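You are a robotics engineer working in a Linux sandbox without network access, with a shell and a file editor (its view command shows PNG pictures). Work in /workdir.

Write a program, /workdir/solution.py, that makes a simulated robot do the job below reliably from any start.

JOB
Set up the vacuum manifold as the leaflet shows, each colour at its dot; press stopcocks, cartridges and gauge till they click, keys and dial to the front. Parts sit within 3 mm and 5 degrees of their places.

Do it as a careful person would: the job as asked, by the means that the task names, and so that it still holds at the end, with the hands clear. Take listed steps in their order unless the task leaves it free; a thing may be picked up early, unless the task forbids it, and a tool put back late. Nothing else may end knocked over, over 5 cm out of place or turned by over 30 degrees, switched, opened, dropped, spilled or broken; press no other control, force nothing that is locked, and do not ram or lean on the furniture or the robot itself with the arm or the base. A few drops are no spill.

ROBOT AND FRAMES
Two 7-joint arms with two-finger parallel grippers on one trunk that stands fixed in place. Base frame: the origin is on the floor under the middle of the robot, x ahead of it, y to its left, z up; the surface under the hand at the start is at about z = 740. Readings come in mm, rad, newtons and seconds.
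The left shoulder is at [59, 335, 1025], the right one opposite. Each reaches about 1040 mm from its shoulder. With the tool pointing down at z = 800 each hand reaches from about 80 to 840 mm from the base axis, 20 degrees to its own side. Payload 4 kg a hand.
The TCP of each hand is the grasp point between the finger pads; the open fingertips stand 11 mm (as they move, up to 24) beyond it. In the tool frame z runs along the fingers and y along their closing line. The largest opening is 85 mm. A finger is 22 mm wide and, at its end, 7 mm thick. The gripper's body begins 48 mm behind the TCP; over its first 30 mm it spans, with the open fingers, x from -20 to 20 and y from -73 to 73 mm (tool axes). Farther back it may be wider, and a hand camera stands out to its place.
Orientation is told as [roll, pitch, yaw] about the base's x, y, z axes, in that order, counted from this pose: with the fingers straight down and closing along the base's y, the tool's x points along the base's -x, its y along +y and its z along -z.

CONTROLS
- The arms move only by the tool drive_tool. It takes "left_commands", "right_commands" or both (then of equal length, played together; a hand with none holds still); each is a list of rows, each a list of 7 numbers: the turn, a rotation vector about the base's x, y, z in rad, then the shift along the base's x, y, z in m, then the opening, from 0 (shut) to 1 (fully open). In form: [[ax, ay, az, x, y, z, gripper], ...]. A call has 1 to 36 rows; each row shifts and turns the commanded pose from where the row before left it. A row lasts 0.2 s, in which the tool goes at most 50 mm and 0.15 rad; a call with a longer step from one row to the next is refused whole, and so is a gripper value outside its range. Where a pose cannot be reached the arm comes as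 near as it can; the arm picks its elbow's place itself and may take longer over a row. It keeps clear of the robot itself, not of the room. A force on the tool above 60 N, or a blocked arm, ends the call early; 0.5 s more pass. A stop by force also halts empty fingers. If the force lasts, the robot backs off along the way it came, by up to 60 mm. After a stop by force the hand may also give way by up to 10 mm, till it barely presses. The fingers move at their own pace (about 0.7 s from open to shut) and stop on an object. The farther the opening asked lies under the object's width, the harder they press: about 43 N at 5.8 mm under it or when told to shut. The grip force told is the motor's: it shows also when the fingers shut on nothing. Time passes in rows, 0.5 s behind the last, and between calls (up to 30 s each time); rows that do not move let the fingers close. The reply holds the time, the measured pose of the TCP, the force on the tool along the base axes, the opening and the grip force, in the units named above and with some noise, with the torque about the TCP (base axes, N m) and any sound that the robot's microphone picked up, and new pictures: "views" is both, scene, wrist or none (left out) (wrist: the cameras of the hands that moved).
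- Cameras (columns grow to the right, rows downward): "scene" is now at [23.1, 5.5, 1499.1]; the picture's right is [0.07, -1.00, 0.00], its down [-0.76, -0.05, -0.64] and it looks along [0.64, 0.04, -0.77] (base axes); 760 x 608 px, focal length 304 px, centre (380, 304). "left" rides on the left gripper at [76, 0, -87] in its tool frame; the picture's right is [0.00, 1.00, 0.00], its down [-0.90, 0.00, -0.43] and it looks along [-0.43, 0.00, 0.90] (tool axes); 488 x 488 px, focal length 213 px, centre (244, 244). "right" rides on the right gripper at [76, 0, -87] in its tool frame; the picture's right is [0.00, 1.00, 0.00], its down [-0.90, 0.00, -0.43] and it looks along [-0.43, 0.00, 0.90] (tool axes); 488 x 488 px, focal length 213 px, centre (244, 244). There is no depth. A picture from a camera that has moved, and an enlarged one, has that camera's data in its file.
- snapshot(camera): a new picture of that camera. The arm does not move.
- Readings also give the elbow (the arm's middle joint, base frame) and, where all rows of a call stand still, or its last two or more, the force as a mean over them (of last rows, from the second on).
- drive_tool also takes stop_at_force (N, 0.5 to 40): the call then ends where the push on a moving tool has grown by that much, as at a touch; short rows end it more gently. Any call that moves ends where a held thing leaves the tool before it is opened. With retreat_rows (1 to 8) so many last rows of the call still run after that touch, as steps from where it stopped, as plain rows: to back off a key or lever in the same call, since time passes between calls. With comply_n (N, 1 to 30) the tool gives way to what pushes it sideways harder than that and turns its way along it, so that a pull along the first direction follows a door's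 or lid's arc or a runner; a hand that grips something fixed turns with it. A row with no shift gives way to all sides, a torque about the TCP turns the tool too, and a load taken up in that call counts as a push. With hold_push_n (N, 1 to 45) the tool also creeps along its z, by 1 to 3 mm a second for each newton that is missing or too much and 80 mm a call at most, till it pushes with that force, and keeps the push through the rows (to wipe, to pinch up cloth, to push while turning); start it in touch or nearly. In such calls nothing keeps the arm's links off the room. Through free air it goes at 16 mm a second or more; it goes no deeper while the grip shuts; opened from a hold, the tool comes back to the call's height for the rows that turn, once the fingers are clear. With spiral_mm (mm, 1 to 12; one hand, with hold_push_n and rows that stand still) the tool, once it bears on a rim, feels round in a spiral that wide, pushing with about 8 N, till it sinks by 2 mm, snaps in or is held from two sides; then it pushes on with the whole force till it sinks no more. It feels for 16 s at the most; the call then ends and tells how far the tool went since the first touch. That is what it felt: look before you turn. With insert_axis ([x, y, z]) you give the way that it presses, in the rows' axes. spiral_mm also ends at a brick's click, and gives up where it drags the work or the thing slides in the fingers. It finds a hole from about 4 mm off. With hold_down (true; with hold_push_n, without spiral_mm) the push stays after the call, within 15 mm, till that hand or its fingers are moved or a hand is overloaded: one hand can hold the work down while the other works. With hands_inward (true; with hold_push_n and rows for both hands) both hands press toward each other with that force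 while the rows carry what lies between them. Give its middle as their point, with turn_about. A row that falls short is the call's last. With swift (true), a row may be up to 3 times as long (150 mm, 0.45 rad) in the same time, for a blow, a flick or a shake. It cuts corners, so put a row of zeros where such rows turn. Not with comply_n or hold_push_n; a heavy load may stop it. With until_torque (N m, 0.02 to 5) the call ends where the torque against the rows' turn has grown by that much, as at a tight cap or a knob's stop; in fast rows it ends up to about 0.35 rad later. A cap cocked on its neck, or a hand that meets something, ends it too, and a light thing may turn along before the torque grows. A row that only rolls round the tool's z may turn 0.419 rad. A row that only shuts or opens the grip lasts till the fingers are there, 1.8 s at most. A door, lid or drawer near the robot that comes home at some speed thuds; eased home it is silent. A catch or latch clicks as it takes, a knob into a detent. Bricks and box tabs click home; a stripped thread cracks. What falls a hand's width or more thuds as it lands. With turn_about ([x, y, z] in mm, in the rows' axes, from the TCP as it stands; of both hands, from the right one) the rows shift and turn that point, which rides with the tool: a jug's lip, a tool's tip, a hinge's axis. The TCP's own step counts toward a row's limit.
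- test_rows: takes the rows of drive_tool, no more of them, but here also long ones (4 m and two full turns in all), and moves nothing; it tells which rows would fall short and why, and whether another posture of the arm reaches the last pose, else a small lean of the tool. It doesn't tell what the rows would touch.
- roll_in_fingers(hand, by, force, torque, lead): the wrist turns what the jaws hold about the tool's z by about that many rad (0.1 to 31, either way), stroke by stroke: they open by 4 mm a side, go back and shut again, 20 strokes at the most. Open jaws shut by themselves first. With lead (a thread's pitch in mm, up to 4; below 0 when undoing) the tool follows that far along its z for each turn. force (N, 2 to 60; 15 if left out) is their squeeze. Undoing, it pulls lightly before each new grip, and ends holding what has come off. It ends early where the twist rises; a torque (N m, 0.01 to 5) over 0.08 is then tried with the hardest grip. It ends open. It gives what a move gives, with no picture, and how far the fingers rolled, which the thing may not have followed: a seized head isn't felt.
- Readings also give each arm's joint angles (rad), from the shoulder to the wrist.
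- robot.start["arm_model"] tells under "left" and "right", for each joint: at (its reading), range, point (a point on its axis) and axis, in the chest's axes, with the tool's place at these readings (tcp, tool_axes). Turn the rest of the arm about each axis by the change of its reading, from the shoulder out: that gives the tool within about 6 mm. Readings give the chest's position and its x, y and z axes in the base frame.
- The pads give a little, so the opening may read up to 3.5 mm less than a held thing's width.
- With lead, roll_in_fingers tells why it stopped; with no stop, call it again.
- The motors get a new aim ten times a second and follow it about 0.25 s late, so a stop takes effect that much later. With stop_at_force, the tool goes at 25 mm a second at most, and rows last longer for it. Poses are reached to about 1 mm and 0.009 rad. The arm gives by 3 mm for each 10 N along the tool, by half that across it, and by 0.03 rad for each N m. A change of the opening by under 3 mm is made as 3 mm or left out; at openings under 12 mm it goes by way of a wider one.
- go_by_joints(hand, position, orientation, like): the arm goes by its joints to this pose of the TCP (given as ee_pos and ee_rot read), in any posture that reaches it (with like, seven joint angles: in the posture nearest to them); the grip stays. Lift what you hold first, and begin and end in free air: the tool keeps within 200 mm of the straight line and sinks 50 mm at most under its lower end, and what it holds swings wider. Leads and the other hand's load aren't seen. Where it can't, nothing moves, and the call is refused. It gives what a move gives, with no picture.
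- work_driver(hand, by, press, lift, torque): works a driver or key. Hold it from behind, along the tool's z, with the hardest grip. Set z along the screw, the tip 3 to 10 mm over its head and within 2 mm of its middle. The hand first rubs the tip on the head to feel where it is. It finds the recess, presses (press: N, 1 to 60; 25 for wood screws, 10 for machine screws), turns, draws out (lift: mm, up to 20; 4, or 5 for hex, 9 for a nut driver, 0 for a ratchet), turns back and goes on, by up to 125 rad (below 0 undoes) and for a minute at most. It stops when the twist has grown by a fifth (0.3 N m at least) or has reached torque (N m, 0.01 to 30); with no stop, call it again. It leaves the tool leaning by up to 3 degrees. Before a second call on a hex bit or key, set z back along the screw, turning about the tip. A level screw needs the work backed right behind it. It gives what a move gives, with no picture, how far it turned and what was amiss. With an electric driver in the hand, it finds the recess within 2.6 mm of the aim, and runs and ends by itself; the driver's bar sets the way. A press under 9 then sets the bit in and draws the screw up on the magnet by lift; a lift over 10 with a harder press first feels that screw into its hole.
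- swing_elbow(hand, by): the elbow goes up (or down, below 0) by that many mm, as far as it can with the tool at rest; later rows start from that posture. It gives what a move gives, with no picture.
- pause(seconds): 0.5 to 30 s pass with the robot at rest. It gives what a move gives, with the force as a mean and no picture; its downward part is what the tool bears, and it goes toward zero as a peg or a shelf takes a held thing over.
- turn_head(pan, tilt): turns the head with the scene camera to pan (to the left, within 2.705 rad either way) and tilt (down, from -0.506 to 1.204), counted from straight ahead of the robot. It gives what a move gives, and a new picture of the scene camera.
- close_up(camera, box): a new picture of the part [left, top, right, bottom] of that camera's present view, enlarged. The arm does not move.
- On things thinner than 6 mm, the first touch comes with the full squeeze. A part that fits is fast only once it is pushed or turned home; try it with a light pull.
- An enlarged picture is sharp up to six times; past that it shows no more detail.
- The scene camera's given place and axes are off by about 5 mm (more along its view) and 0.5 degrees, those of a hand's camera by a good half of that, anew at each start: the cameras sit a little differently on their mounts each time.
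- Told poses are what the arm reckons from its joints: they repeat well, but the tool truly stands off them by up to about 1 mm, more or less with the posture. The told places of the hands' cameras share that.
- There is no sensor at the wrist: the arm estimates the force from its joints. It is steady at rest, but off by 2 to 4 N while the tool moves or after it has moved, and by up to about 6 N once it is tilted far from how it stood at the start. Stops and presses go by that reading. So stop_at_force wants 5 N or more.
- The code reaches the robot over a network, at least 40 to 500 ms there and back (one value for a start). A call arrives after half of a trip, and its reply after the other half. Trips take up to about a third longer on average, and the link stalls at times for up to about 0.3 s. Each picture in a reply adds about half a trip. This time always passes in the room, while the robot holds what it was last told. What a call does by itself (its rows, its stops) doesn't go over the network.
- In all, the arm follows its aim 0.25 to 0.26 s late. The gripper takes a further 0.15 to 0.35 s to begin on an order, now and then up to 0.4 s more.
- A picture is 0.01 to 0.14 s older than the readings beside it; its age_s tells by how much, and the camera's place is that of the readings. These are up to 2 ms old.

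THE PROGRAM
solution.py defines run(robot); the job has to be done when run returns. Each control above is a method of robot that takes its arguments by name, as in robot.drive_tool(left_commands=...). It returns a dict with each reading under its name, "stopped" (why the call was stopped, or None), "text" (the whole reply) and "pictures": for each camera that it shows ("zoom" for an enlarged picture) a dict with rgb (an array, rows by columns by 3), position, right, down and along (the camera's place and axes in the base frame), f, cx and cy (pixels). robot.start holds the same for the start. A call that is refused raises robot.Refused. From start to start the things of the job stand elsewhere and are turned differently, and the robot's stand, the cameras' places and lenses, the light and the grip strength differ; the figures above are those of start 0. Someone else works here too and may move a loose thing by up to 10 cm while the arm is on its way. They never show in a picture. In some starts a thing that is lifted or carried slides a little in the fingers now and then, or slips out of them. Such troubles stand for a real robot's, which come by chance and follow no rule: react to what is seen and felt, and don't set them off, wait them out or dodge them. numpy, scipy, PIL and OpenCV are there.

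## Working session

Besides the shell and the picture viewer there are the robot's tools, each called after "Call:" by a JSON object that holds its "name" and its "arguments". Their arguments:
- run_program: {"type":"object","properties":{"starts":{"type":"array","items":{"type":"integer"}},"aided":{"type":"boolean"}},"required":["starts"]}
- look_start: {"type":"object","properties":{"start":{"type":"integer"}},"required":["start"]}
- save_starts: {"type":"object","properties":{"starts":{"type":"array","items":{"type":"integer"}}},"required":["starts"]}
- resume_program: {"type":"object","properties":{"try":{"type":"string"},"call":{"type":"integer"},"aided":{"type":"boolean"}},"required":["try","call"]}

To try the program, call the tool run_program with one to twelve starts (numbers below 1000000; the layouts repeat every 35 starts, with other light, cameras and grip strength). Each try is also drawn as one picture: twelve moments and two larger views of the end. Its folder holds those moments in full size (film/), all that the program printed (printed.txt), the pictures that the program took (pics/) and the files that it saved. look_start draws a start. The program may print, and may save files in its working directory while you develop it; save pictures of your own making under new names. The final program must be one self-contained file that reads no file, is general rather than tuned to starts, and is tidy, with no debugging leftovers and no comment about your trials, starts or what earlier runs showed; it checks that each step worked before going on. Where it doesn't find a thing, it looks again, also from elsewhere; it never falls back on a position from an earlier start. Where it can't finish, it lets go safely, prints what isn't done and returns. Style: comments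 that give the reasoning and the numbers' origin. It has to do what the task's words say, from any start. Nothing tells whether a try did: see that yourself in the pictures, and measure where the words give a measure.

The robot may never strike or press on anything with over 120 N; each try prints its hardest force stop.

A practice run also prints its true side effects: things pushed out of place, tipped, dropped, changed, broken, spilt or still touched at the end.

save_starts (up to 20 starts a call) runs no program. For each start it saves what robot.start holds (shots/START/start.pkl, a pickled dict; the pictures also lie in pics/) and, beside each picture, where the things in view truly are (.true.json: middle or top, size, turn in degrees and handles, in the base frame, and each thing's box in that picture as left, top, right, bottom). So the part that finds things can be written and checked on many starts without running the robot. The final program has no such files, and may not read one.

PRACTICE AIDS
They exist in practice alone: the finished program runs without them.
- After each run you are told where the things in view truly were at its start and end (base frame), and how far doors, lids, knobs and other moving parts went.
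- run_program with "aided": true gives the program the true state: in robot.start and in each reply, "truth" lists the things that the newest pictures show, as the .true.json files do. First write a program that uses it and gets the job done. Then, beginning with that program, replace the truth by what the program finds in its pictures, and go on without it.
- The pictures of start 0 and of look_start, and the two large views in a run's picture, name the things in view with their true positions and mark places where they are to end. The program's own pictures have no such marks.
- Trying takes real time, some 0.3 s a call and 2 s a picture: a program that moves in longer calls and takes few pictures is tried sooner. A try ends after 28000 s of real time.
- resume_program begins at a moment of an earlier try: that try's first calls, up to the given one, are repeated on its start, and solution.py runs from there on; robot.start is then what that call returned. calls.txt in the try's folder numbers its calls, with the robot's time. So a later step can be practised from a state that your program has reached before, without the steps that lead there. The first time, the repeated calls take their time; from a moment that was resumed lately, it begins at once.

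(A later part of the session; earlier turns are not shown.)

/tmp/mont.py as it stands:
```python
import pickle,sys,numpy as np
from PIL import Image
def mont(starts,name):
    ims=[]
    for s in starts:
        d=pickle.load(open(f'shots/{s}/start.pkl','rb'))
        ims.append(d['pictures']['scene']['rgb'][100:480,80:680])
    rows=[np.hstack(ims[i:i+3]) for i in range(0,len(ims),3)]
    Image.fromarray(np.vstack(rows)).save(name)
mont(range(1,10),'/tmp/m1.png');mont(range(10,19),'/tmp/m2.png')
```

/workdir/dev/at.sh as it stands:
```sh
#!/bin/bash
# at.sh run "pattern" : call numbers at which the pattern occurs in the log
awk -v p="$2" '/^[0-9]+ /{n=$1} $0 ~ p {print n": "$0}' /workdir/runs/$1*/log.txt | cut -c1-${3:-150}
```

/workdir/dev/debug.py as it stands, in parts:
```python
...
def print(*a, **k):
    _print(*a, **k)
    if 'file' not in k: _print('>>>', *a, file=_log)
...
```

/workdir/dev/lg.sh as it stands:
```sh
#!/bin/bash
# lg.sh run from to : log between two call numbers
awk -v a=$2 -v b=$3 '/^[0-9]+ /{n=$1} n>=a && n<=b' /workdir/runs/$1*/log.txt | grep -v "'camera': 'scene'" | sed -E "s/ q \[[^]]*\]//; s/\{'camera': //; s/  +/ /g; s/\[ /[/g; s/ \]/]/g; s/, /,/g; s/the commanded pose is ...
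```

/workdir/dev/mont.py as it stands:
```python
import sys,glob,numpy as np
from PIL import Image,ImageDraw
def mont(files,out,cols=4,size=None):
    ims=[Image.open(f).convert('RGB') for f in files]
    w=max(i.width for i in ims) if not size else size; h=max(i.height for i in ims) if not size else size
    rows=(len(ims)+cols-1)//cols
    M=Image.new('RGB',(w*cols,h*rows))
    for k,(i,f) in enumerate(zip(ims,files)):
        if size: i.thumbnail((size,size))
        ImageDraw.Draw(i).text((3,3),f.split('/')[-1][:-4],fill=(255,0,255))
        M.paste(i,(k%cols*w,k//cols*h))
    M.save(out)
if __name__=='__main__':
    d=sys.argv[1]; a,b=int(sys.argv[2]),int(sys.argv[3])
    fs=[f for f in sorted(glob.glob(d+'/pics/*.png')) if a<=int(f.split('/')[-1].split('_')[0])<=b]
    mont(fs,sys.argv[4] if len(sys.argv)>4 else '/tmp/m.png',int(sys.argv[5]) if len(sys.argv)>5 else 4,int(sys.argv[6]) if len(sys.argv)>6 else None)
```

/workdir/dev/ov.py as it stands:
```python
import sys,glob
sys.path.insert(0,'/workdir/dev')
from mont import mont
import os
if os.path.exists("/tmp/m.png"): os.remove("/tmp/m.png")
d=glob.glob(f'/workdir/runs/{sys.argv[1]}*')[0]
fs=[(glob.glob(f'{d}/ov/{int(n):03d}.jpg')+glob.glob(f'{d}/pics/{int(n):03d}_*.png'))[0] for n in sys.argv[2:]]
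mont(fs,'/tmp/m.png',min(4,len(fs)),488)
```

View /workdir/runs/020_start0/film.png

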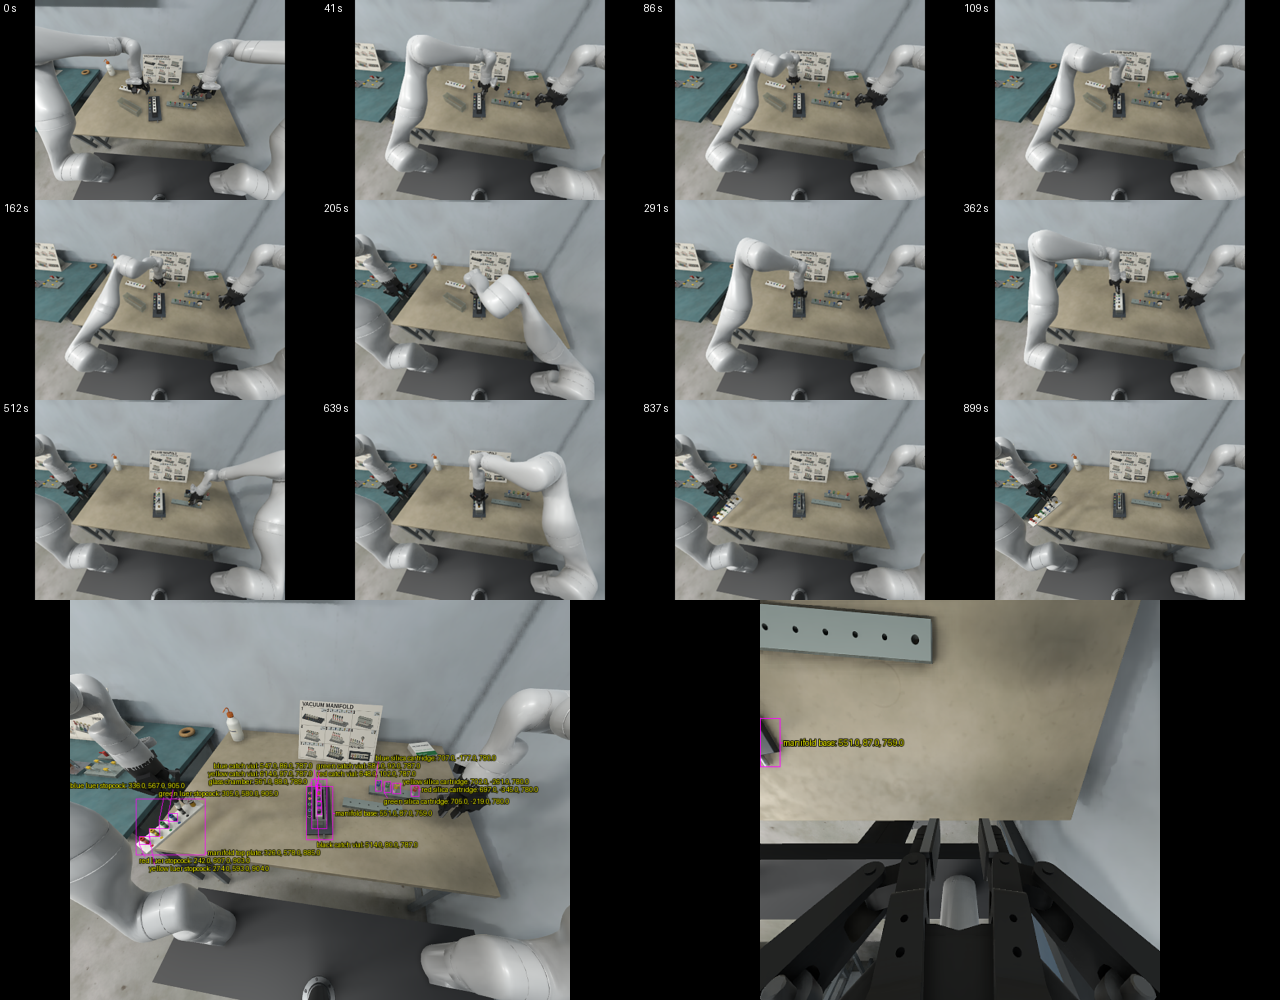

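```bash
cd /workdir; dev/lg.sh 020 376 398 | cut -c1-175; grep -E "^(38[0-9]|39[0-6]) " runs/020*/log.txt | grep -o "w [0-9.]* [0-9.]* .\+" | cut -c1-260; python3 dev/ov.py 020 $(ls runs/020*/ov/3[789]*.jpg | xargs -n1 basename | cut -c1-3 | tail -4)
```

```text
376 t703 r drive 32 [-185.2 386. 150.5] at [515.5,79.5,987.2] F [-0.5,0.7,1.9] w 20.8 42.5
377 close_up 'right','box': [160,173,322,335]}
 fit plate q0.86 d [0. -0.1 0.] [0. 0. -0.1] at [562.4 88.9 819.] -172.0 | err [1.4 -0.1 0.] yaw 0 tilt 0/0
 fit black cartridge q0.44 d [0.4 -0.8 0.1] [-0.4 -0.1 -0.7] at [515.7 82.8 913.] 111.4 
 fit black cartridge q0.43 d [0.6 -1.8 1.9] [-2.8 -0.4 -0.6] at [515.9 81.8 914.7] 111.6 
378 t704 r drive 1 [0. -0.7 0.1] at [515.7,78.1,987.1] F [-0.7,0.7,2.3] w 20.8 42.9
379 t705 r drive 1 [-0.2 0.7 0.2] at [515.8,79.6,988.1] F [-0.4,1.1,1.5] w 20.8 42.4
380 t707 r drive 8 [0. 0. -37.3] at [515.6,79.5,950.0] F [-1.0,0.2,1.6] w 20.8 42.7
381 close_up 'right','box': [160,174,322,336]}
 fit plate q0.71 d [-0.3 -0. 0.] [0. 0. -0.] at [562.1 88.9 819.] -172.0 | err [1.1 -0.1 0.] yaw -0 tilt 0/0
 fit black cartridge q0.52 d [0.2 -0.7 0.1] [-0.3 -0. -0.4] at [515.8 82.9 875.8] 111.3 
 fit black cartridge q0.49 d [0.3 -1.3 1.1] [-1.8 -0.2 -0.3] at [516. 82.2 876.8] 111.3 
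== enter right cpu43
382 t708 r drive 1 [-0.5 -0.3 -1.2] at [514.7,79.5,949.0] F [-0.1,-0.9,1.8] w 20.8 42.6
383 t710 r drive 8 [0. 0. -15.2] at [515.1,79.6,943.9] F [-0.5,0.1,1.3] w 20.5 42.8 stopped in row 8 (right hand): the force on the tool changed by as much as was asked; 
384 t728 r drive 1 [0. 0. 0.] at [520.0,79.2,939.8] F [-4.2,1.0,9.4] w 19.8 42.8 the right tool went since the first touch: [4.5,-0.2,-4.2]
== press right cpu43
385 t728 r drive 2 [-0.8 0.4 -3.] at [519.8,79.1,939.8] F [-3.7,0.2,12.1] w 19.8 42.5
386 t730 r drive 2 [-0.7 0.2 -3.] at [520.3,79.3,939.5] F [-2.7,-1.2,16.0] w 19.8 42.8
387 t731 r drive 2 [-0.5 -0.1 -3.] at [521.3,79.6,939.0] F [-2.2,-1.1,19.9] w 19.8 42.8
388 t732 r drive 2 [-0.4 -0. -3.] at [521.3,79.5,938.5] F [-1.1,-0.7,22.1] w 19.8 43.2
389 t732 r drive 2 [-0.2 0. -3.] at [522.5,79.6,938.2] F [0.1,-0.8,25.6] w 19.8 42.7
390 t734 r drive 2 [0. 0. -3.] at [523.1,79.7,937.8] F [-0.2,-0.8,29.5] w 19.8 42.8
391 t734 r drive 2 [-0. 0. -3.] at [523.2,80.1,937.6] F [0.0,-1.0,32.2] w 19.8 42.4
392 t735 r drive 2 [0. -0. -3.] at [522.2,80.7,933.4] F [-1.6,-1.5,32.2] w 19.8 42.6
393 t737 r drive 3 [-0.4 -0.2 19.2] at [521.1,78.8,933.4] F [1.9,1.9,6.6] w 19.8 42.7
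394 t737 r drive 1 [0.6 0.8 3.] at [520.0,78.4,933.5] F [1.2,1.8,3.1] w 19.8 42.6
395 t738 r drive 1 [0. 0. 0.] at [519.1,77.1,932.5] F [-0.9,-0.9,2.2] w 28.5 0.0
396 t740 r drive 3 [0. 0. 33.3] at [519.3,77.7,965.9] F [-0.2,0.2,0.3] w 28.5 0.1
>>> black cartridge clicked False
== check right black cartridge cpu43
397 t742 r drive 7 [-54.6 -45.5 -11.6] at [464.1,31.5,953.7] F [-0.2,-1.0,1.4] w 28.5 0.0
398 close_up 'right','box': [215,119,377,281]}
 fit plate q0.77 d [-0.9 -0.5 0.] [0. 0. 0.1] at [561.1 88.4 819.] -171.9 | err [1.1 -0.6 0.] yaw 0 tilt 0/0
 fit black cartridge q0.23 d [0. -0.2 1.9] [0.2 -2. -0.] at [513.9 81.5 864.9] 113.1 
>>> the black cartridge does not show in its place
== pick black cartridge cpu43
== plan black cartridge cpu43
 plan left cost 0.0 width 20.6 lean 0 direct
w 20.5 42.8 stopped in row 8 (right hand): the force on the tool changed by as much as was asked; the commanded pose now lies on the row's line, as far along as the tool got
w 19.8 42.8 the right tool went since the first touch: [4.5, -0.2, -4.2]
```

View /tmp/m.png

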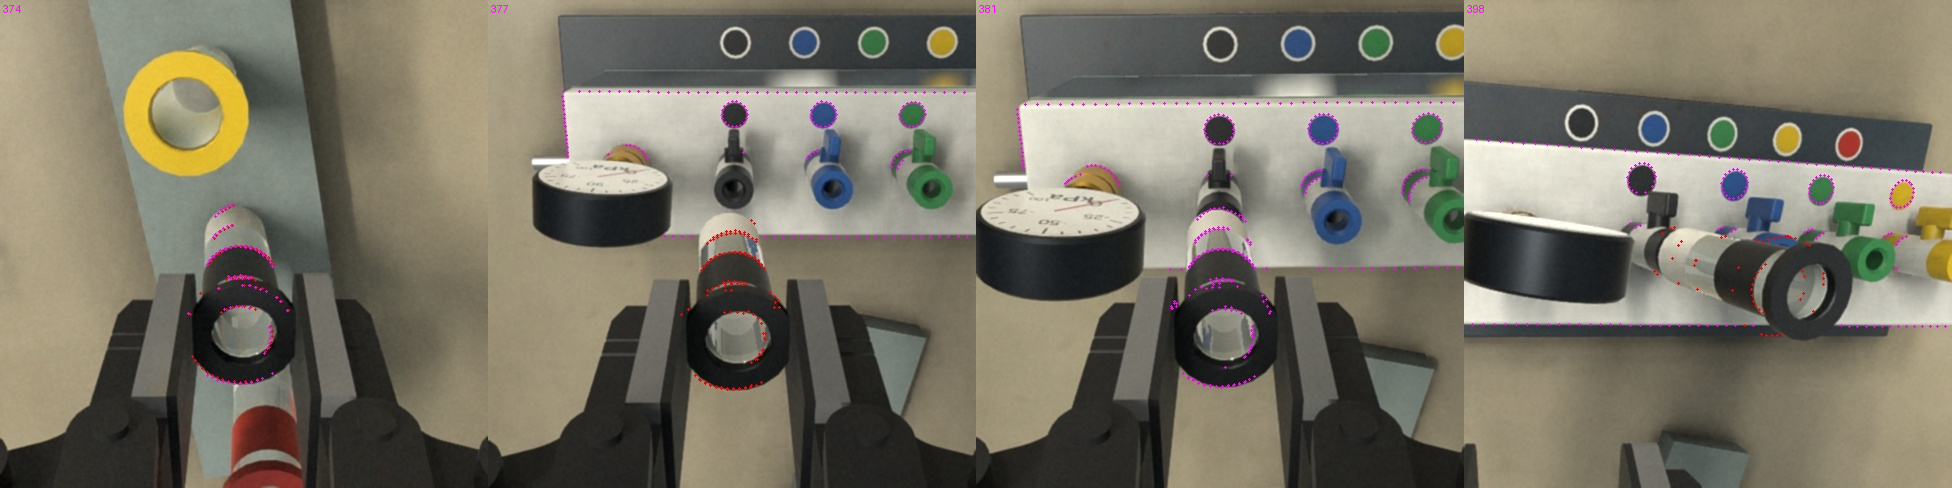

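```bash
cd /workdir; awk '/== enter/{f=1} /== check/{f=0} /== approach/{f=0} f' runs/020*/log.txt | awk '/^[0-9]+ /{n=$1} n>180 && n<366' | grep -v "^>>>" | sed -E 's/ t[0-9]+//; s/drive //; s/  +/ /g; s/\[ /[/g; s/ \]/]/g; s/, /,/g; s/ w ([0-9.]+) [0-9.]+/ \1/; s/stopped in row ([0-9]+) \([a-z ]+\): the force on.*/STOP\1/; s/the (left|right) tool went since the first touch://; s/stopped in row 1.*it sank.*/SANK/; s/cpu.*//' | cut -c1-120 | grep -v "^== press" | head -100
```

```text
195 l 8 [0. 0. -15.3] at [579.9,94.0,880.9] F [0.7,1.3,0.6] 13.4 STOP7
196 l 1 [0. 0. 0.] at [578.6,95.1,876.3] F [2.3,0.1,11.7] 13.4  [-1.6,1.4,-4.7]
197 l 2 [0.5 -0.2 -3.] at [578.9,95.1,876.3] F [0.5,1.4,16.6] 13.4
198 l 2 [0.1 0.1 -3.] at [579.0,94.9,876.2] F [-0.7,1.8,19.9] 13.4
199 l 2 [-0.1 0.2 -3.] at [579.1,94.9,876.2] F [-2.2,2.9,24.7] 13.4
200 l 2 [-0.4 0.4 -3.] at [579.1,95.0,876.1] F [-3.3,2.5,29.1] 13.4
201 l 2 [-0.7 0.3 -3.] at [578.9,95.1,874.9] F [-2.7,3.1,32.0] 13.4 heard: snap
202 l 3 [-0.8 0.6 19.7] at [578.4,96.6,875.4] F [8.2,-2.3,1.7] 13.4
203 l 1 [0. 0. 0.] at [578.4,97.0,875.4] F [1.7,1.3,1.5] 21.1
204 l 3 [0. 0. 35.2] at [575.7,99.1,909.9] F [1.5,1.3,0.8] 21.1
== enter left 
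221 l 8 [0. 0. -15.6] at [647.1,104.5,882.0] F [1.2,0.1,1.5] 13.4 STOP7
222 l 1 [0. 0. 0.] at [648.2,106.0,877.5] F [-1.3,-2.1,8.5] 13.4  [1.2,1.0,-0.1]
223 l 2 [-0.5 -0.6 -3.] at [648.2,106.0,877.4] F [-1.7,-0.5,12.5] 13.4
224 l 2 [-0.6 -0.3 -3.] at [648.2,105.9,877.3] F [-2.9,0.0,16.3] 13.4
225 l 2 [-0.8 -0.2 -3.] at [647.9,105.5,876.6] F [-2.4,-0.3,18.7] 13.4 heard: snap
226 l 2 [-1. -0.3 11.5] at [647.4,106.2,876.6] F [3.8,-2.4,3.8] 13.4
227 l 1 [0.8 -0.9 2.1] at [647.4,105.8,876.5] F [3.4,-1.5,1.7] 13.4
228 l 1 [0. 0. 0.] at [646.5,106.6,875.9] F [1.4,-0.2,0.5] 21.1
229 l 3 [0. 0. 35.4] at [646.3,105.8,911.1] F [1.3,1.1,-1.4] 21.1
== enter left 
252 l 5 [53. -53.7 -46.8] at [514.0,85.5,885.8] F [0.4,0.6,0.5] 13.4
253 l 1 [-0.6 -0.3 0.8] at [512.6,85.5,887.4] F [1.1,0.3,0.0] 13.4
254 l 1 [0.8 -0.3 -0.8] at [513.7,84.3,886.1] F [1.0,0.0,0.4] 13.4
255 l 8 [0. 0. -14.5] at [514.1,84.6,883.4] F [0.6,0.9,0.8] 13.4 STOP6
256 l 1 [0. 0. 0.] at [513.7,84.6,877.8] F [-0.1,1.2,1.1] 13.4  [-0.3,0.0,-5.7] SANK
257 l 2 [-0.2 0.2 -3.] at [513.6,84.6,877.8] F [-1.4,2.0,6.4] 13.4
258 l 2 [-0.5 0.4 -3.] at [513.6,84.6,877.7] F [-2.4,1.3,11.0] 13.4
259 l 2 [-0.7 0.3 -3.] at [513.5,84.7,877.6] F [-2.2,1.9,15.8] 13.4
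260 l 2 [-0.6 0.4 -3.] at [513.4,84.6,877.6] F [-3.6,2.9,20.9] 13.4
261 l 2 [-0.9 0.6 -3.] at [513.3,84.7,877.5] F [-3.7,2.8,25.4] 13.4
262 l 2 [-0.9 0.6 -3.] at [513.2,84.7,876.2] F [-2.7,1.6,28.1] 13.4 heard: snap
263 l 3 [-1. 0.4 17.5] at [511.4,85.9,876.7] F [2.8,-1.0,0.1] 13.4
264 l 1 [0. 0. 0.] at [508.8,87.4,876.7] F [-0.5,0.5,1.0] 21.1
265 l 3 [0. 0. 34.6] at [509.1,87.4,911.4] F [-0.4,0.8,-0.1] 21.1
== enter right 
287 r 1 [-0.6 0.2 -1.3] at [609.4,103.8,887.6] F [-1.5,-0.3,2.4] 23.7
288 r 1 [0.1 -0.6 -0.8] at [609.3,103.2,886.0] F [-2.1,-1.4,2.0] 23.7
289 r 8 [0. 0. -14.2] at [609.7,103.8,881.5] F [-1.9,-0.4,2.4] 23.7 STOP8
290 r 1 [0. 0. 0.] at [611.1,99.5,877.7] F [-0.7,5.0,9.3] 23.7  [1.6,-3.2,0.4]
291 r 2 [0.3 1.3 -3.] at [611.0,101.2,877.0] F [-3.0,3.9,12.7] 23.7
292 r 2 [-0.2 1.1 -3.] at [611.0,101.4,876.7] F [-4.2,2.1,15.6] 23.7 heard: snap
293 r 2 [-0.6 1. 8.6] at [610.9,101.5,876.1] F [0.4,4.2,5.1] 23.7
294 r 1 [0.7 1.6 2.] at [610.9,101.7,876.1] F [-0.8,2.9,3.3] 23.7
295 r 1 [0. 0. 0.] at [611.2,98.0,874.7] F [-1.4,-1.6,1.7] 31.7
296 r 3 [0. 0. 35.9] at [611.9,97.6,910.4] F [-2.0,-0.9,1.9] 31.7
== enter right 
313 r 1 [-0.2 0.6 -0.4] at [551.7,92.7,887.5] F [-0.2,1.2,1.5] 23.7
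314 r 1 [0.1 -0.1 -1.1] at [552.4,92.8,885.6] F [0.0,0.9,1.3] 23.7
315 r 1 [-0.6 -0.2 0.8] at [551.2,92.4,886.6] F [-0.1,0.9,1.2] 23.7
316 r 8 [0. 0. -15.2] at [551.2,92.6,880.8] F [-1.4,1.1,1.6] 23.7 STOP7
317 r 1 [0. 0. 0.] at [550.6,94.7,876.5] F [-1.2,-0.6,8.9] 23.7  [-0.5,2.0,-0.1]
318 r 2 [-0.2 -0.3 -3.] at [550.6,94.7,876.5] F [-2.0,-0.5,12.6] 23.7
319 r 2 [-0.4 -0.3 -3.] at [550.6,94.7,876.4] F [-3.0,-1.3,16.6] 23.7
320 r 2 [-0.6 -0.4 -3.] at [550.5,94.6,876.4] F [-2.1,-1.5,20.7] 23.7
321 r 2 [-0.4 -0.5 -3.] at [550.4,94.7,876.2] F [-2.5,-0.8,24.2] 24.0
322 r 2 [-0.5 -0.3 -3.] at [550.3,94.4,875.4] F [-1.9,-1.5,26.8] 24.0 heard: snap
323 r 3 [-0.5 -0.7 16.1] at [549.5,93.4,875.5] F [1.5,1.7,5.7] 24.0
324 r 1 [0.4 0.2 2.8] at [549.0,92.9,875.5] F [1.1,1.5,3.9] 24.0
325 r 1 [0. 0. 0.] at [548.1,91.9,874.5] F [0.0,1.0,1.2] 32.3
326 r 3 [0. 0. 35.3] at [547.7,92.5,910.1] F [-1.3,0.2,1.9] 32.3
== enter right 
346 r 1 [0.3 1. 0.5] at [470.4,76.4,907.7] F [-1.4,-0.5,0.8] 16.0
347 r 9 [0. 0. -16.] at [470.6,76.3,907.4] F [-1.8,-0.3,1.5] 16.0 STOP5
348 r 1 [0. 0. 0.] at [467.1,76.4,907.4] F [0.5,-1.1,8.3] 16.0  [-3.6,0.1,0.0]
349 r 1 [0.5 -0.2 4.7] at [466.7,76.1,907.4] F [0.2,0.0,2.9] 16.0
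350 r 2 [0. 0. 13.5] at [466.6,76.9,920.1] F [-0.4,-0.2,-0.4] 16.0
== enter right 
356 r 9 [0. 0. -17.2] at [470.0,77.4,907.5] F [-2.0,0.0,1.1] 16.0 STOP5
357 r 1 [0. 0. 0.] at [475.0,76.4,899.9] F [-1.8,1.6,2.5] 16.0  [4.8,-0.8,-7.4] SANK
358 r 2 [-0.1 0.3 -3.] at [475.0,76.5,899.6] F [-2.8,0.5,6.4] 16.0
359 r 2 [-0.3 0.1 -3.] at [475.1,76.8,899.0] F [-3.4,-0.3,11.2] 16.0
360 r 2 [-0.4 -0.1 -3.] at [474.8,77.7,898.2] F [-4.5,-1.4,13.5] 16.0 heard: snap
361 r 2 [-0.9 -0.4 8.6] at [473.7,76.7,898.9] F [-0.5,1.8,0.4] 16.0
362 r 1 [0. 0. 0.] at [473.8,76.8,898.8] F [-1.5,1.7,1.2] 23.7
363 r 4 [0. 0. 44.3] at [473.7,76.7,943.2] F [-1.2,-0.4,1.4] 23.7
== enter right 
```

```bash
cd /workdir; dev/lg.sh 020 328 365 | grep -v "drive\|==" | cut -c1-150; dev/at.sh 020 "fit (blue|green|red|yellow) stopcock" | awk -F: '$1==206 || $1==231 || $1==298 || ($1>=299 && $1<=328)' | sed -E 's/ +/ /g'; python3 dev/ov.py 020 $(dev/lg.sh 020 329 365 | grep -E "close_up|snapshot" | cut -d' ' -f1 | tr '\n' ' ') 328
```

```text
328 close_up 'right','box': [215,120,377,282]}
 fit plate q0.72 d [-1.7 0.5 0.] [0. 0. -0.2] at [561.4 88.9 819.] -172.0 | err [1.4 -0.1 0.] yaw 0 tilt 0/0
 fit blue stopcock q0.90 d [-0. 0.2 0.9] [0.4 0.2 -4.1] at [547.7 87.2 838.9] -176.1 | err [1.4 0.1 0.9] yaw -0 tilt 0/0
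>>> blue stopcock [-0. -0.2 0.9] [-0.5 -0.1 -4.1] 4.1
 plan right cost 0.0 width 16 lean 0 direct
330 snapshot 'right'}
 fit gauge q0.00 d [0. 0. 0.] [0. 0. 0.] at [593.7 -266.8 747.] -94.9 
 search gauge 121 0.99 [598.7 -267.8 747.]
 fit gauge q0.93 d [-0.9 -0.6 0.] [0. 0. 1.] at [597.8 -268.5 747.] -93.9 
 plan right cost 0.0 width 16 lean 0 direct
332 close_up 'right','box': [161,155,323,317]}
 fit gauge q0.87 d [0.1 3.7 0.] [0. 0. -0.4] at [598. -264.8 747.] -94.4 
338 close_up 'right','box': [161,188,323,350]}
 fit gauge q0.42 d [1.4 -1.6 0.] [-0. 0. -0.3] at [599.8 -266.4 747.] -94.6 
 fit gauge q0.63 d [0.1 -3.1 1.] [1.2 -0.1 -2.6] at [598.5 -267.9 748.] -96.9 
341 close_up 'right','box': [159,182,321,344]}
 fit plate q0.62 d [0.3 -0.2 0.] [0. 0. 0.1] at [561.7 88.7 819.] -171.9 | err [1.7 -0.3 0.] yaw 0 tilt 0/0
 fit gauge q0.18 d [0.3 -0.2 -0.1] [0. -0. -0.2] at [468.9 75.7 862.4] -174.7 
 fit gauge q0.68 d [7.2 0.6 -0.7] [0.7 -5. 1.8] at [475.8 76.4 861.9] -172.7 
345 close_up 'right','box': [160,177,322,339]}
 fit plate q0.60 d [0.4 -0. 0.] [0. 0. -0.] at [562.1 88.7 819.] -171.9 | err [2.1 -0.3 0.] yaw 0 tilt 0/0
 search plate 21 0.18 [561.7 88.7 819.]
 fit plate q0.59 d [0.4 -0. 0.] [0. 0. -0.] at [562.1 88.7 819.] -171.9 | err [2.1 -0.3 0.] yaw 0 tilt 0/0
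 fit gauge q0.59 d [0.6 -0.2 -0.3] [-0. -0.1 1.9] at [469.6 74.4 850.5] -172.9 
 fit gauge q0.67 d [0.8 0.1 -1.1] [0. -0.6 1.1] at [469.8 74.7 849.7] -173.7 
>>> the gauge does not go in
352 close_up 'right','box': [160,173,323,336]}
 fit plate q0.69 d [-0.5 0.2 0.] [0. 0. -0.2] at [561.6 88.9 819.] -172.1 | err [1.6 -0.1 0.] yaw -0 tilt 0/0
 fit gauge q0.63 d [-0.3 -0.6 0.] [-0. 0.1 1.5] at [468.7 74.4 863.3] -172.8 
 fit gauge q0.59 d [-1.5 -0.1 0.3] [-0.1 1.6 -0.2] at [467.5 74.9 863.6] -174.4 
355 close_up 'right','box': [161,177,323,339]}
 fit plate q0.56 d [0.4 -0. 0.] [0. 0. 0.] at [562. 88.9 819.] -172.0 | err [2. -0.1 0.] yaw -0 tilt 0/0
 search plate 21 0.16 [565.6 89.9 819.]
 fit plate q0.58 d [-3.6 -1. 0.] [0. 0. 0.] at [562. 88.9 819.] -172.0 | err [2. -0.1 0.] yaw -0 tilt 0/0
 fit gauge q0.68 d [0.1 0.1 -0.2] [0. -0. -0.] at [470.1 75.4 851.7] -174.5 
 fit gauge q0.64 d [0.9 0.5 0.4] [0.1 -1. -1.] at [470.8 75.8 852.3] -175.5 
>>> gauge clicked True
365 close_up 'right','box': [215,124,377,286]}
 fit plate q0.85 d [0.3 0.1 0.] [0. 0. 0.1] at [562.3 89. 819.] -171.9 | err [1.3 0. 0.] yaw 0 tilt 0/0
 fit gauge q0.89 d [-0. 0.3 -0.3] [0.3 0.5 -4.9] at [473.2 76.7 838.2] -176.9 
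>>> gauge [-0. -0.3 -0.3] [-0.3 -0.4 -4.9] 5.0
 plan right cost 0.1 width 20.6 lean 8 direct
206: fit green stopcock q0.92 d [-0.5 0.3 -0.4] [ 0.5 -0.2 2.3] at [580.6 93. 837.6] -169.4 | err [ 0.6 -1.2 -0.4] yaw 2 tilt 1/0
231: fit red stopcock q0.89 d [-0. 0.4 -0.3] [ 0.7 -0.2 2.2] at [648.7 102.5 837.7] -169.7 | err [ 0.7 -0.8 -0.3] yaw 2 tilt 1/0
298: fit yellow stopcock q0.94 d [ 0.5 0.1 -0.2] [0.4 0.4 0.7] at [617.3 96.7 837.8] -171.2 | err [ 1.6 -0.4 -0.2] yaw 1 tilt 1/0
300: fit blue stopcock q0.96 d [2.2 0.7 0. ] [ 0. 0. -1.3] at [ 599.6 -222.3 748.5] -96.2 | err [ 1.6 -0.8 -0.5] yaw -1 tilt 0/0
302: fit blue stopcock q0.91 d [-0. -0.2 0. ] [ 0. 0. -0.2] at [ 599.6 -222.5 748.5] -96.4 | err [ 1.6 -0.9 -0.5] yaw -1 tilt 0/0
305: fit blue stopcock q0.77 d [ 1.8 -0.9 0. ] [0. 0. 2.] at [ 601.7 -223.4 748.5] -94.4 | err [ 1.7 -1. -0.5] yaw 2 tilt 0/0
305: fit blue stopcock q0.79 d [0.1 0.8 0.8] [ 0.1 -0. 0.5] at [ 601.8 -222.6 749.3] -93.8 | err [ 1.8 -0.3 0.3] yaw 2 tilt 0/0
308: fit blue stopcock q0.84 d [ 1. 1.1 -0.5] [ 0. -0.3 1.1] at [551.1 87.6 859.4] -170.4 | err [ 0.2 -0.4 0.3] yaw 3 tilt 0/0
308: fit blue stopcock q0.87 d [1.6 1.1 0.3] [ 0. 0. -0.2] at [551.8 87.7 860.2] -171.7 | err [ 1. -0.3 1.1] yaw 1 tilt 0/0
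312: fit blue stopcock q0.84 d [ 0.1 -0. 0.1] [-0. 0.1 -0. ] at [550.2 85.8 849.3] -171.3 | err [ 0.5 -0.2 0.2] yaw 3 tilt 0/1
312: fit blue stopcock q0.80 d [0.6 0. 0.7] [-0. 0.3 -0.4] at [550.7 85.9 849.9] -171.8 | err [ 1.1 -0.1 0.9] yaw 2 tilt 0/1
328: fit blue stopcock q0.90 d [-0. 0.2 0.9] [ 0.4 0.2 -4.1] at [547.7 87.2 838.9] -176.1 | err [1.4 0.1 0.9] yaw -0 tilt 0/0
```

View /tmp/m.png

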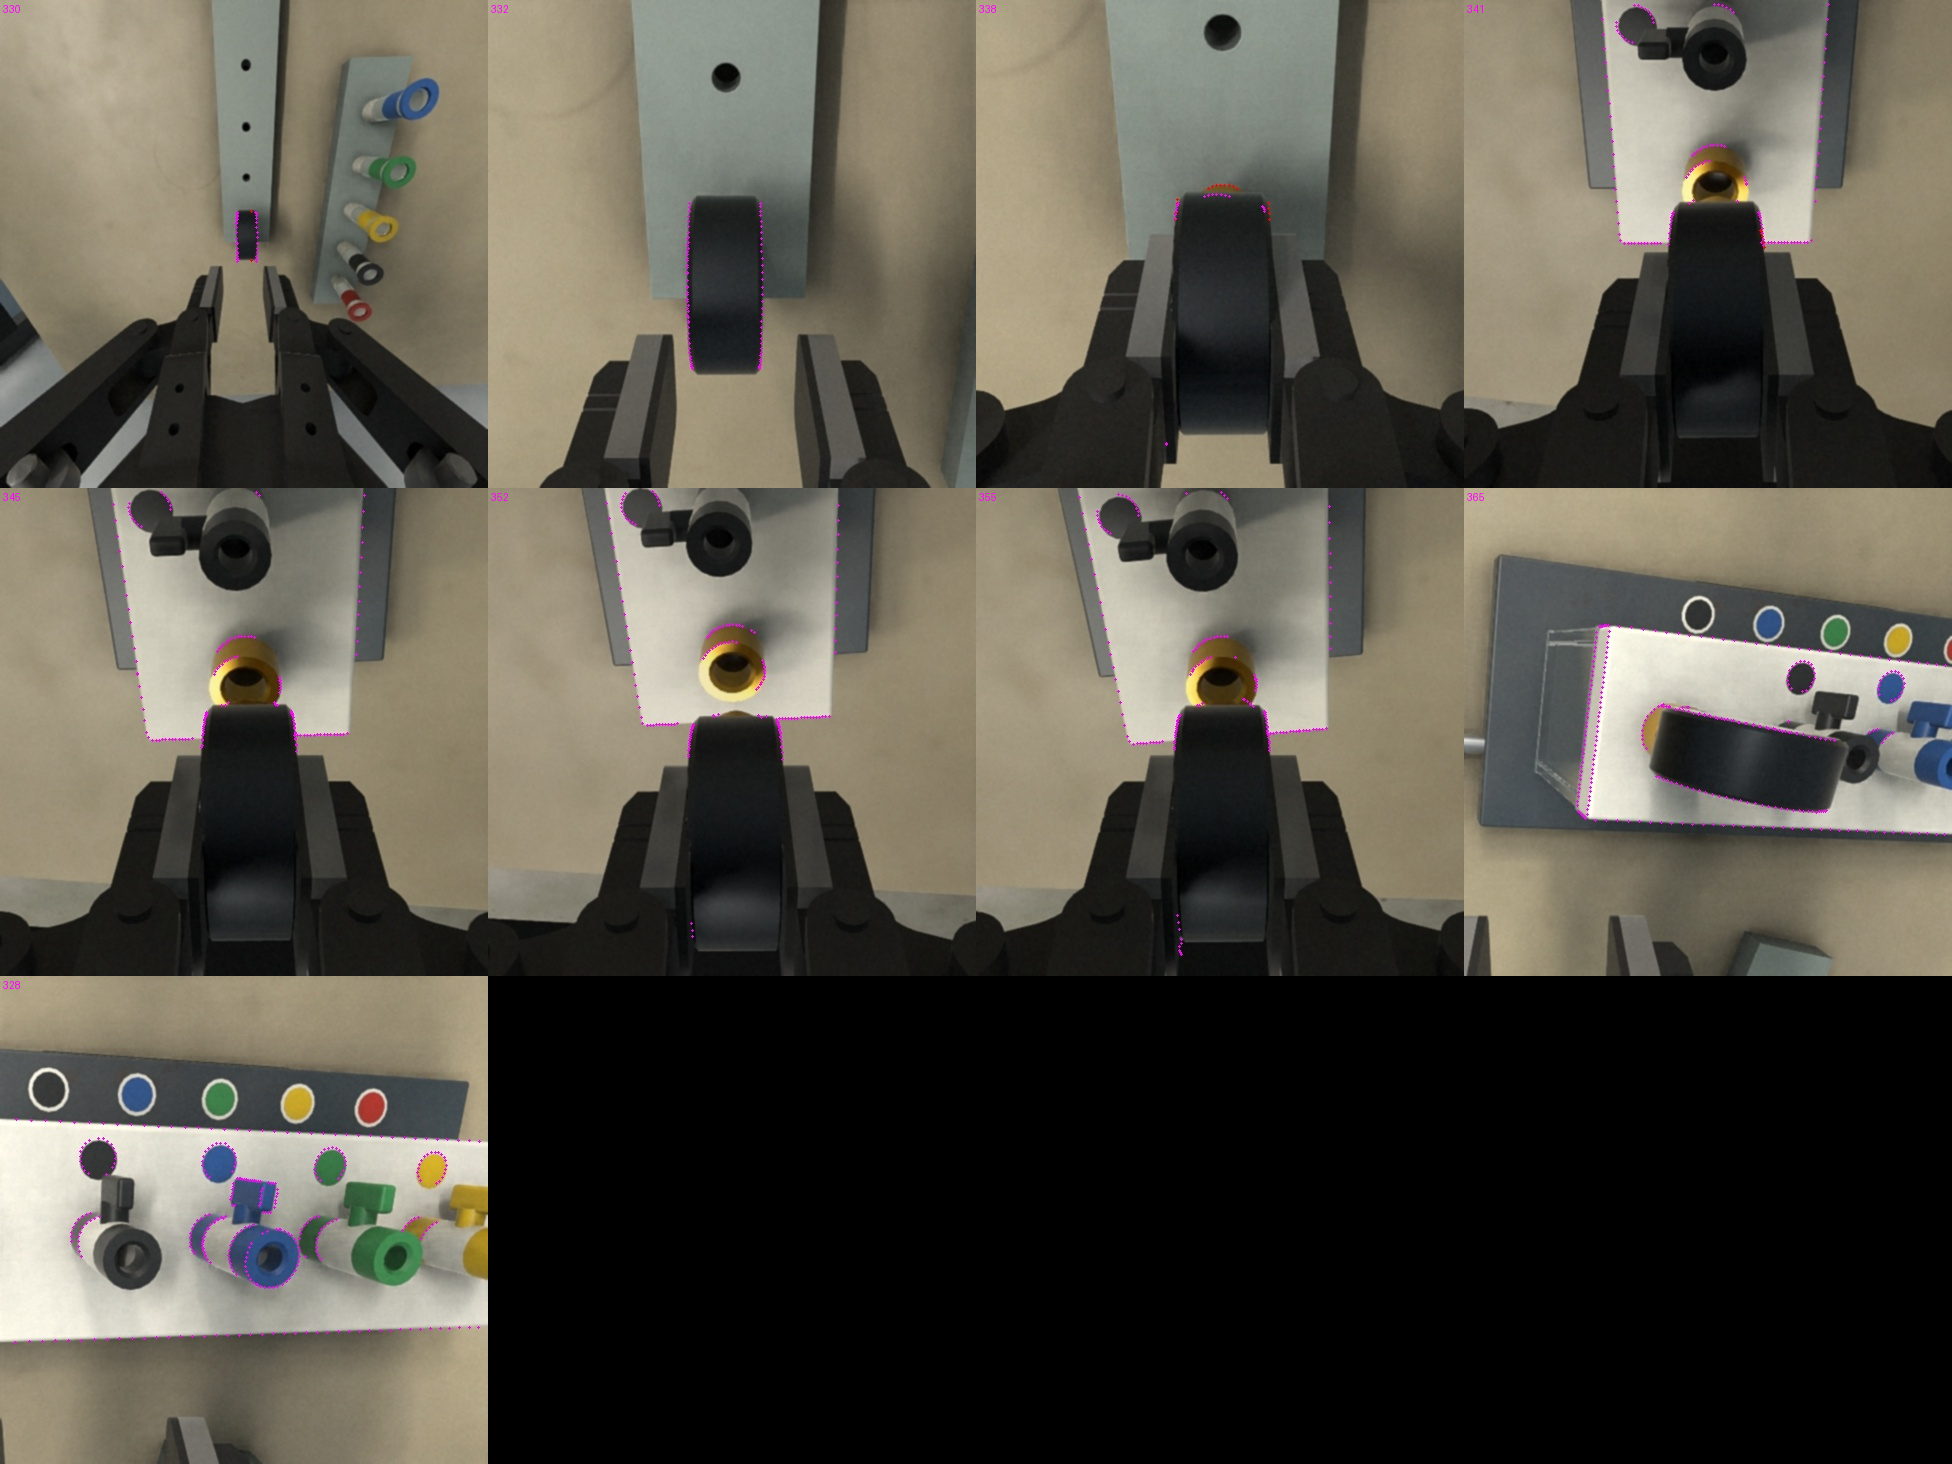

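```bash
cd /workdir; cat > solution.py <<'E'
import numpy as np
def run(robot):
    def show(tag, r):
        extra = [l for l in r['text'].split('\n') if l and not l.startswith(('left', 'right', 'chest', 'head', 'clock'))]
        print(tag, r['right_ee_pos'], r['right_ee_rot'], r['right_contact_force'], r['right_ft_torque'], r['right_grip_width'], *extra)
    r = robot.start; show('start', r)
    about = (np.array([547.7, 87.2, 860]) - r['right_ee_pos']).tolist()
    for i in range(4):
        r = robot.drive_tool(right_commands=[[0,0,np.radians(2.5),0,0,0,0]], turn_about=about, views='none'); show('turn', r)
    r = robot.drive_tool(right_commands=[[0,0,0,0,0,0,0.4]], views='none'); show('open', r)
    r = robot.drive_tool(right_commands=[[0,0,0,0,0,0.02,0.4]]*2, views='none'); show('up', r)
E
```

```text
(no output)
```

Call:
{"name": "resume_program", "arguments": {"try": "020_start0", "call": 324}}

```text
start 0: the program ran to its end; ended at 612 s after 6 calls; force stops 0; side effects: none; picture: runs/021_start0/film.png
truly, at the start (base frame, mm): manifold base middle [551.0, 89.0, 759.0], turned -172.0 degrees; red catch vial middle [768.0, -178.0, 766.0], turned -8.0 degrees; yellow catch vial middle [843.0, 216.0, 766.0], turned -2.0 degrees; green catch vial middle [815.0, -82.0, 766.0], turned -72.0 degrees; blue catch vial middle [746.0, 172.0, 766.0], turned -84.0 degrees; black catch vial middle [768.0, 107.0, 766.0], turned 121.0 degrees; glass chamber middle [534.0, 310.0, 775.0], turned -118.0 degrees; manifold top plate middle [776.0, 379.0, 754.0], turned 77.0 degrees; red luer stopcock middle [602.0, -95.0, 765.0], turned -95.0 degrees; red silica cartridge middle [697.0, -345.0, 780.0], turned -94.0 degrees; yellow luer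 stopcock middle [595.0, -179.0, 765.0], turned -95.0 degrees; yellow silica cartridge middle [702.0, -261.0, 780.0], turned -94.0 degrees; green luer stopcock middle [606.0, -54.0, 765.0], turned -95.0 degrees; green silica cartridge middle [705.0, -219.0, 780.0], turned -94.0 degrees; blue luer stopcock middle [592.0, -221.0, 765.0], turned -95.0 degrees; blue silica cartridge middle [707.0, -177.0, 780.0], turned -94.0 degrees
truly, at the end (base frame, mm): manifold base middle [551.0, 89.0, 759.0], turned -172.0 degrees; red catch vial middle [648.0, 103.0, 787.0], turned 15.0 degrees; yellow catch vial middle [614.0, 98.0, 787.0], turned 36.0 degrees; blue catch vial middle [548.0, 88.0, 787.0], turned 174.0 degrees; black catch vial middle [513.0, 83.0, 787.0], turned 161.0 degrees; glass chamber middle [560.0, 90.0, 789.0], turned -172.0 degrees; manifold top plate middle [560.0, 90.0, 833.0], turned -171.0 degrees; red luer stopcock middle [646.0, 108.0, 854.0], turned -171.0 degrees; yellow luer stopcock middle [613.0, 103.0, 854.0], turned -171.0 degrees; yellow silica cartridge middle [702.0, -261.0, 780.0], turned -94.0 degrees; green luer stopcock middle [579.0, 98.0, 854.0], turned -171.0 degrees; green silica cartridge middle [705.0, -219.0, 780.0], turned -94.0 degrees; blue luer stopcock middle [546.0, 92.0, 854.0], turned -175.0 degrees; blue silica cartridge middle [707.0, -177.0, 780.0], turned -94.0 degrees; black luer stopcock middle [512.0, 87.0, 854.0], turned -171.0 degrees; black silica cartridge middle [700.0, -303.0, 780.0], turned -94.0 degrees
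start [549.0, 93.2, 875.4] [-0.01, -0.133, -3.075] [1.1, 1.5, 3.9] [0.13, -0.07, -0.02] 24.0
turn [548.6, 92.9, 875.4] [-0.007, -0.134, -3.051] [1.7, 4.0, 3.8] [-0.1, 0.0, -0.26] 23.7
turn [548.3, 93.2, 875.4] [-0.007, -0.138, -3.007] [0.6, 4.4, 2.8] [-0.09, -0.14, -0.35] 23.7
turn [548.6, 93.4, 875.4] [-0.007, -0.14, -2.962] [1.3, 5.1, 2.5] [-0.15, -0.15, -0.4] 24.0
turn [548.3, 93.4, 875.4] [-0.008, -0.14, -2.915] [1.6, 4.8, 3.2] [-0.17, -0.2, -0.31] 23.7
open [548.2, 93.1, 875.1] [-0.008, -0.14, -2.915] [-1.2, 1.5, 1.2] [-0.31, -0.13, -0.03] 34.6
up [546.6, 92.0, 914.2] [0.0, -0.139, -2.906] [-0.5, 0.4, 0.6] [-0.05, -0.08, -0.1] 34.6
```

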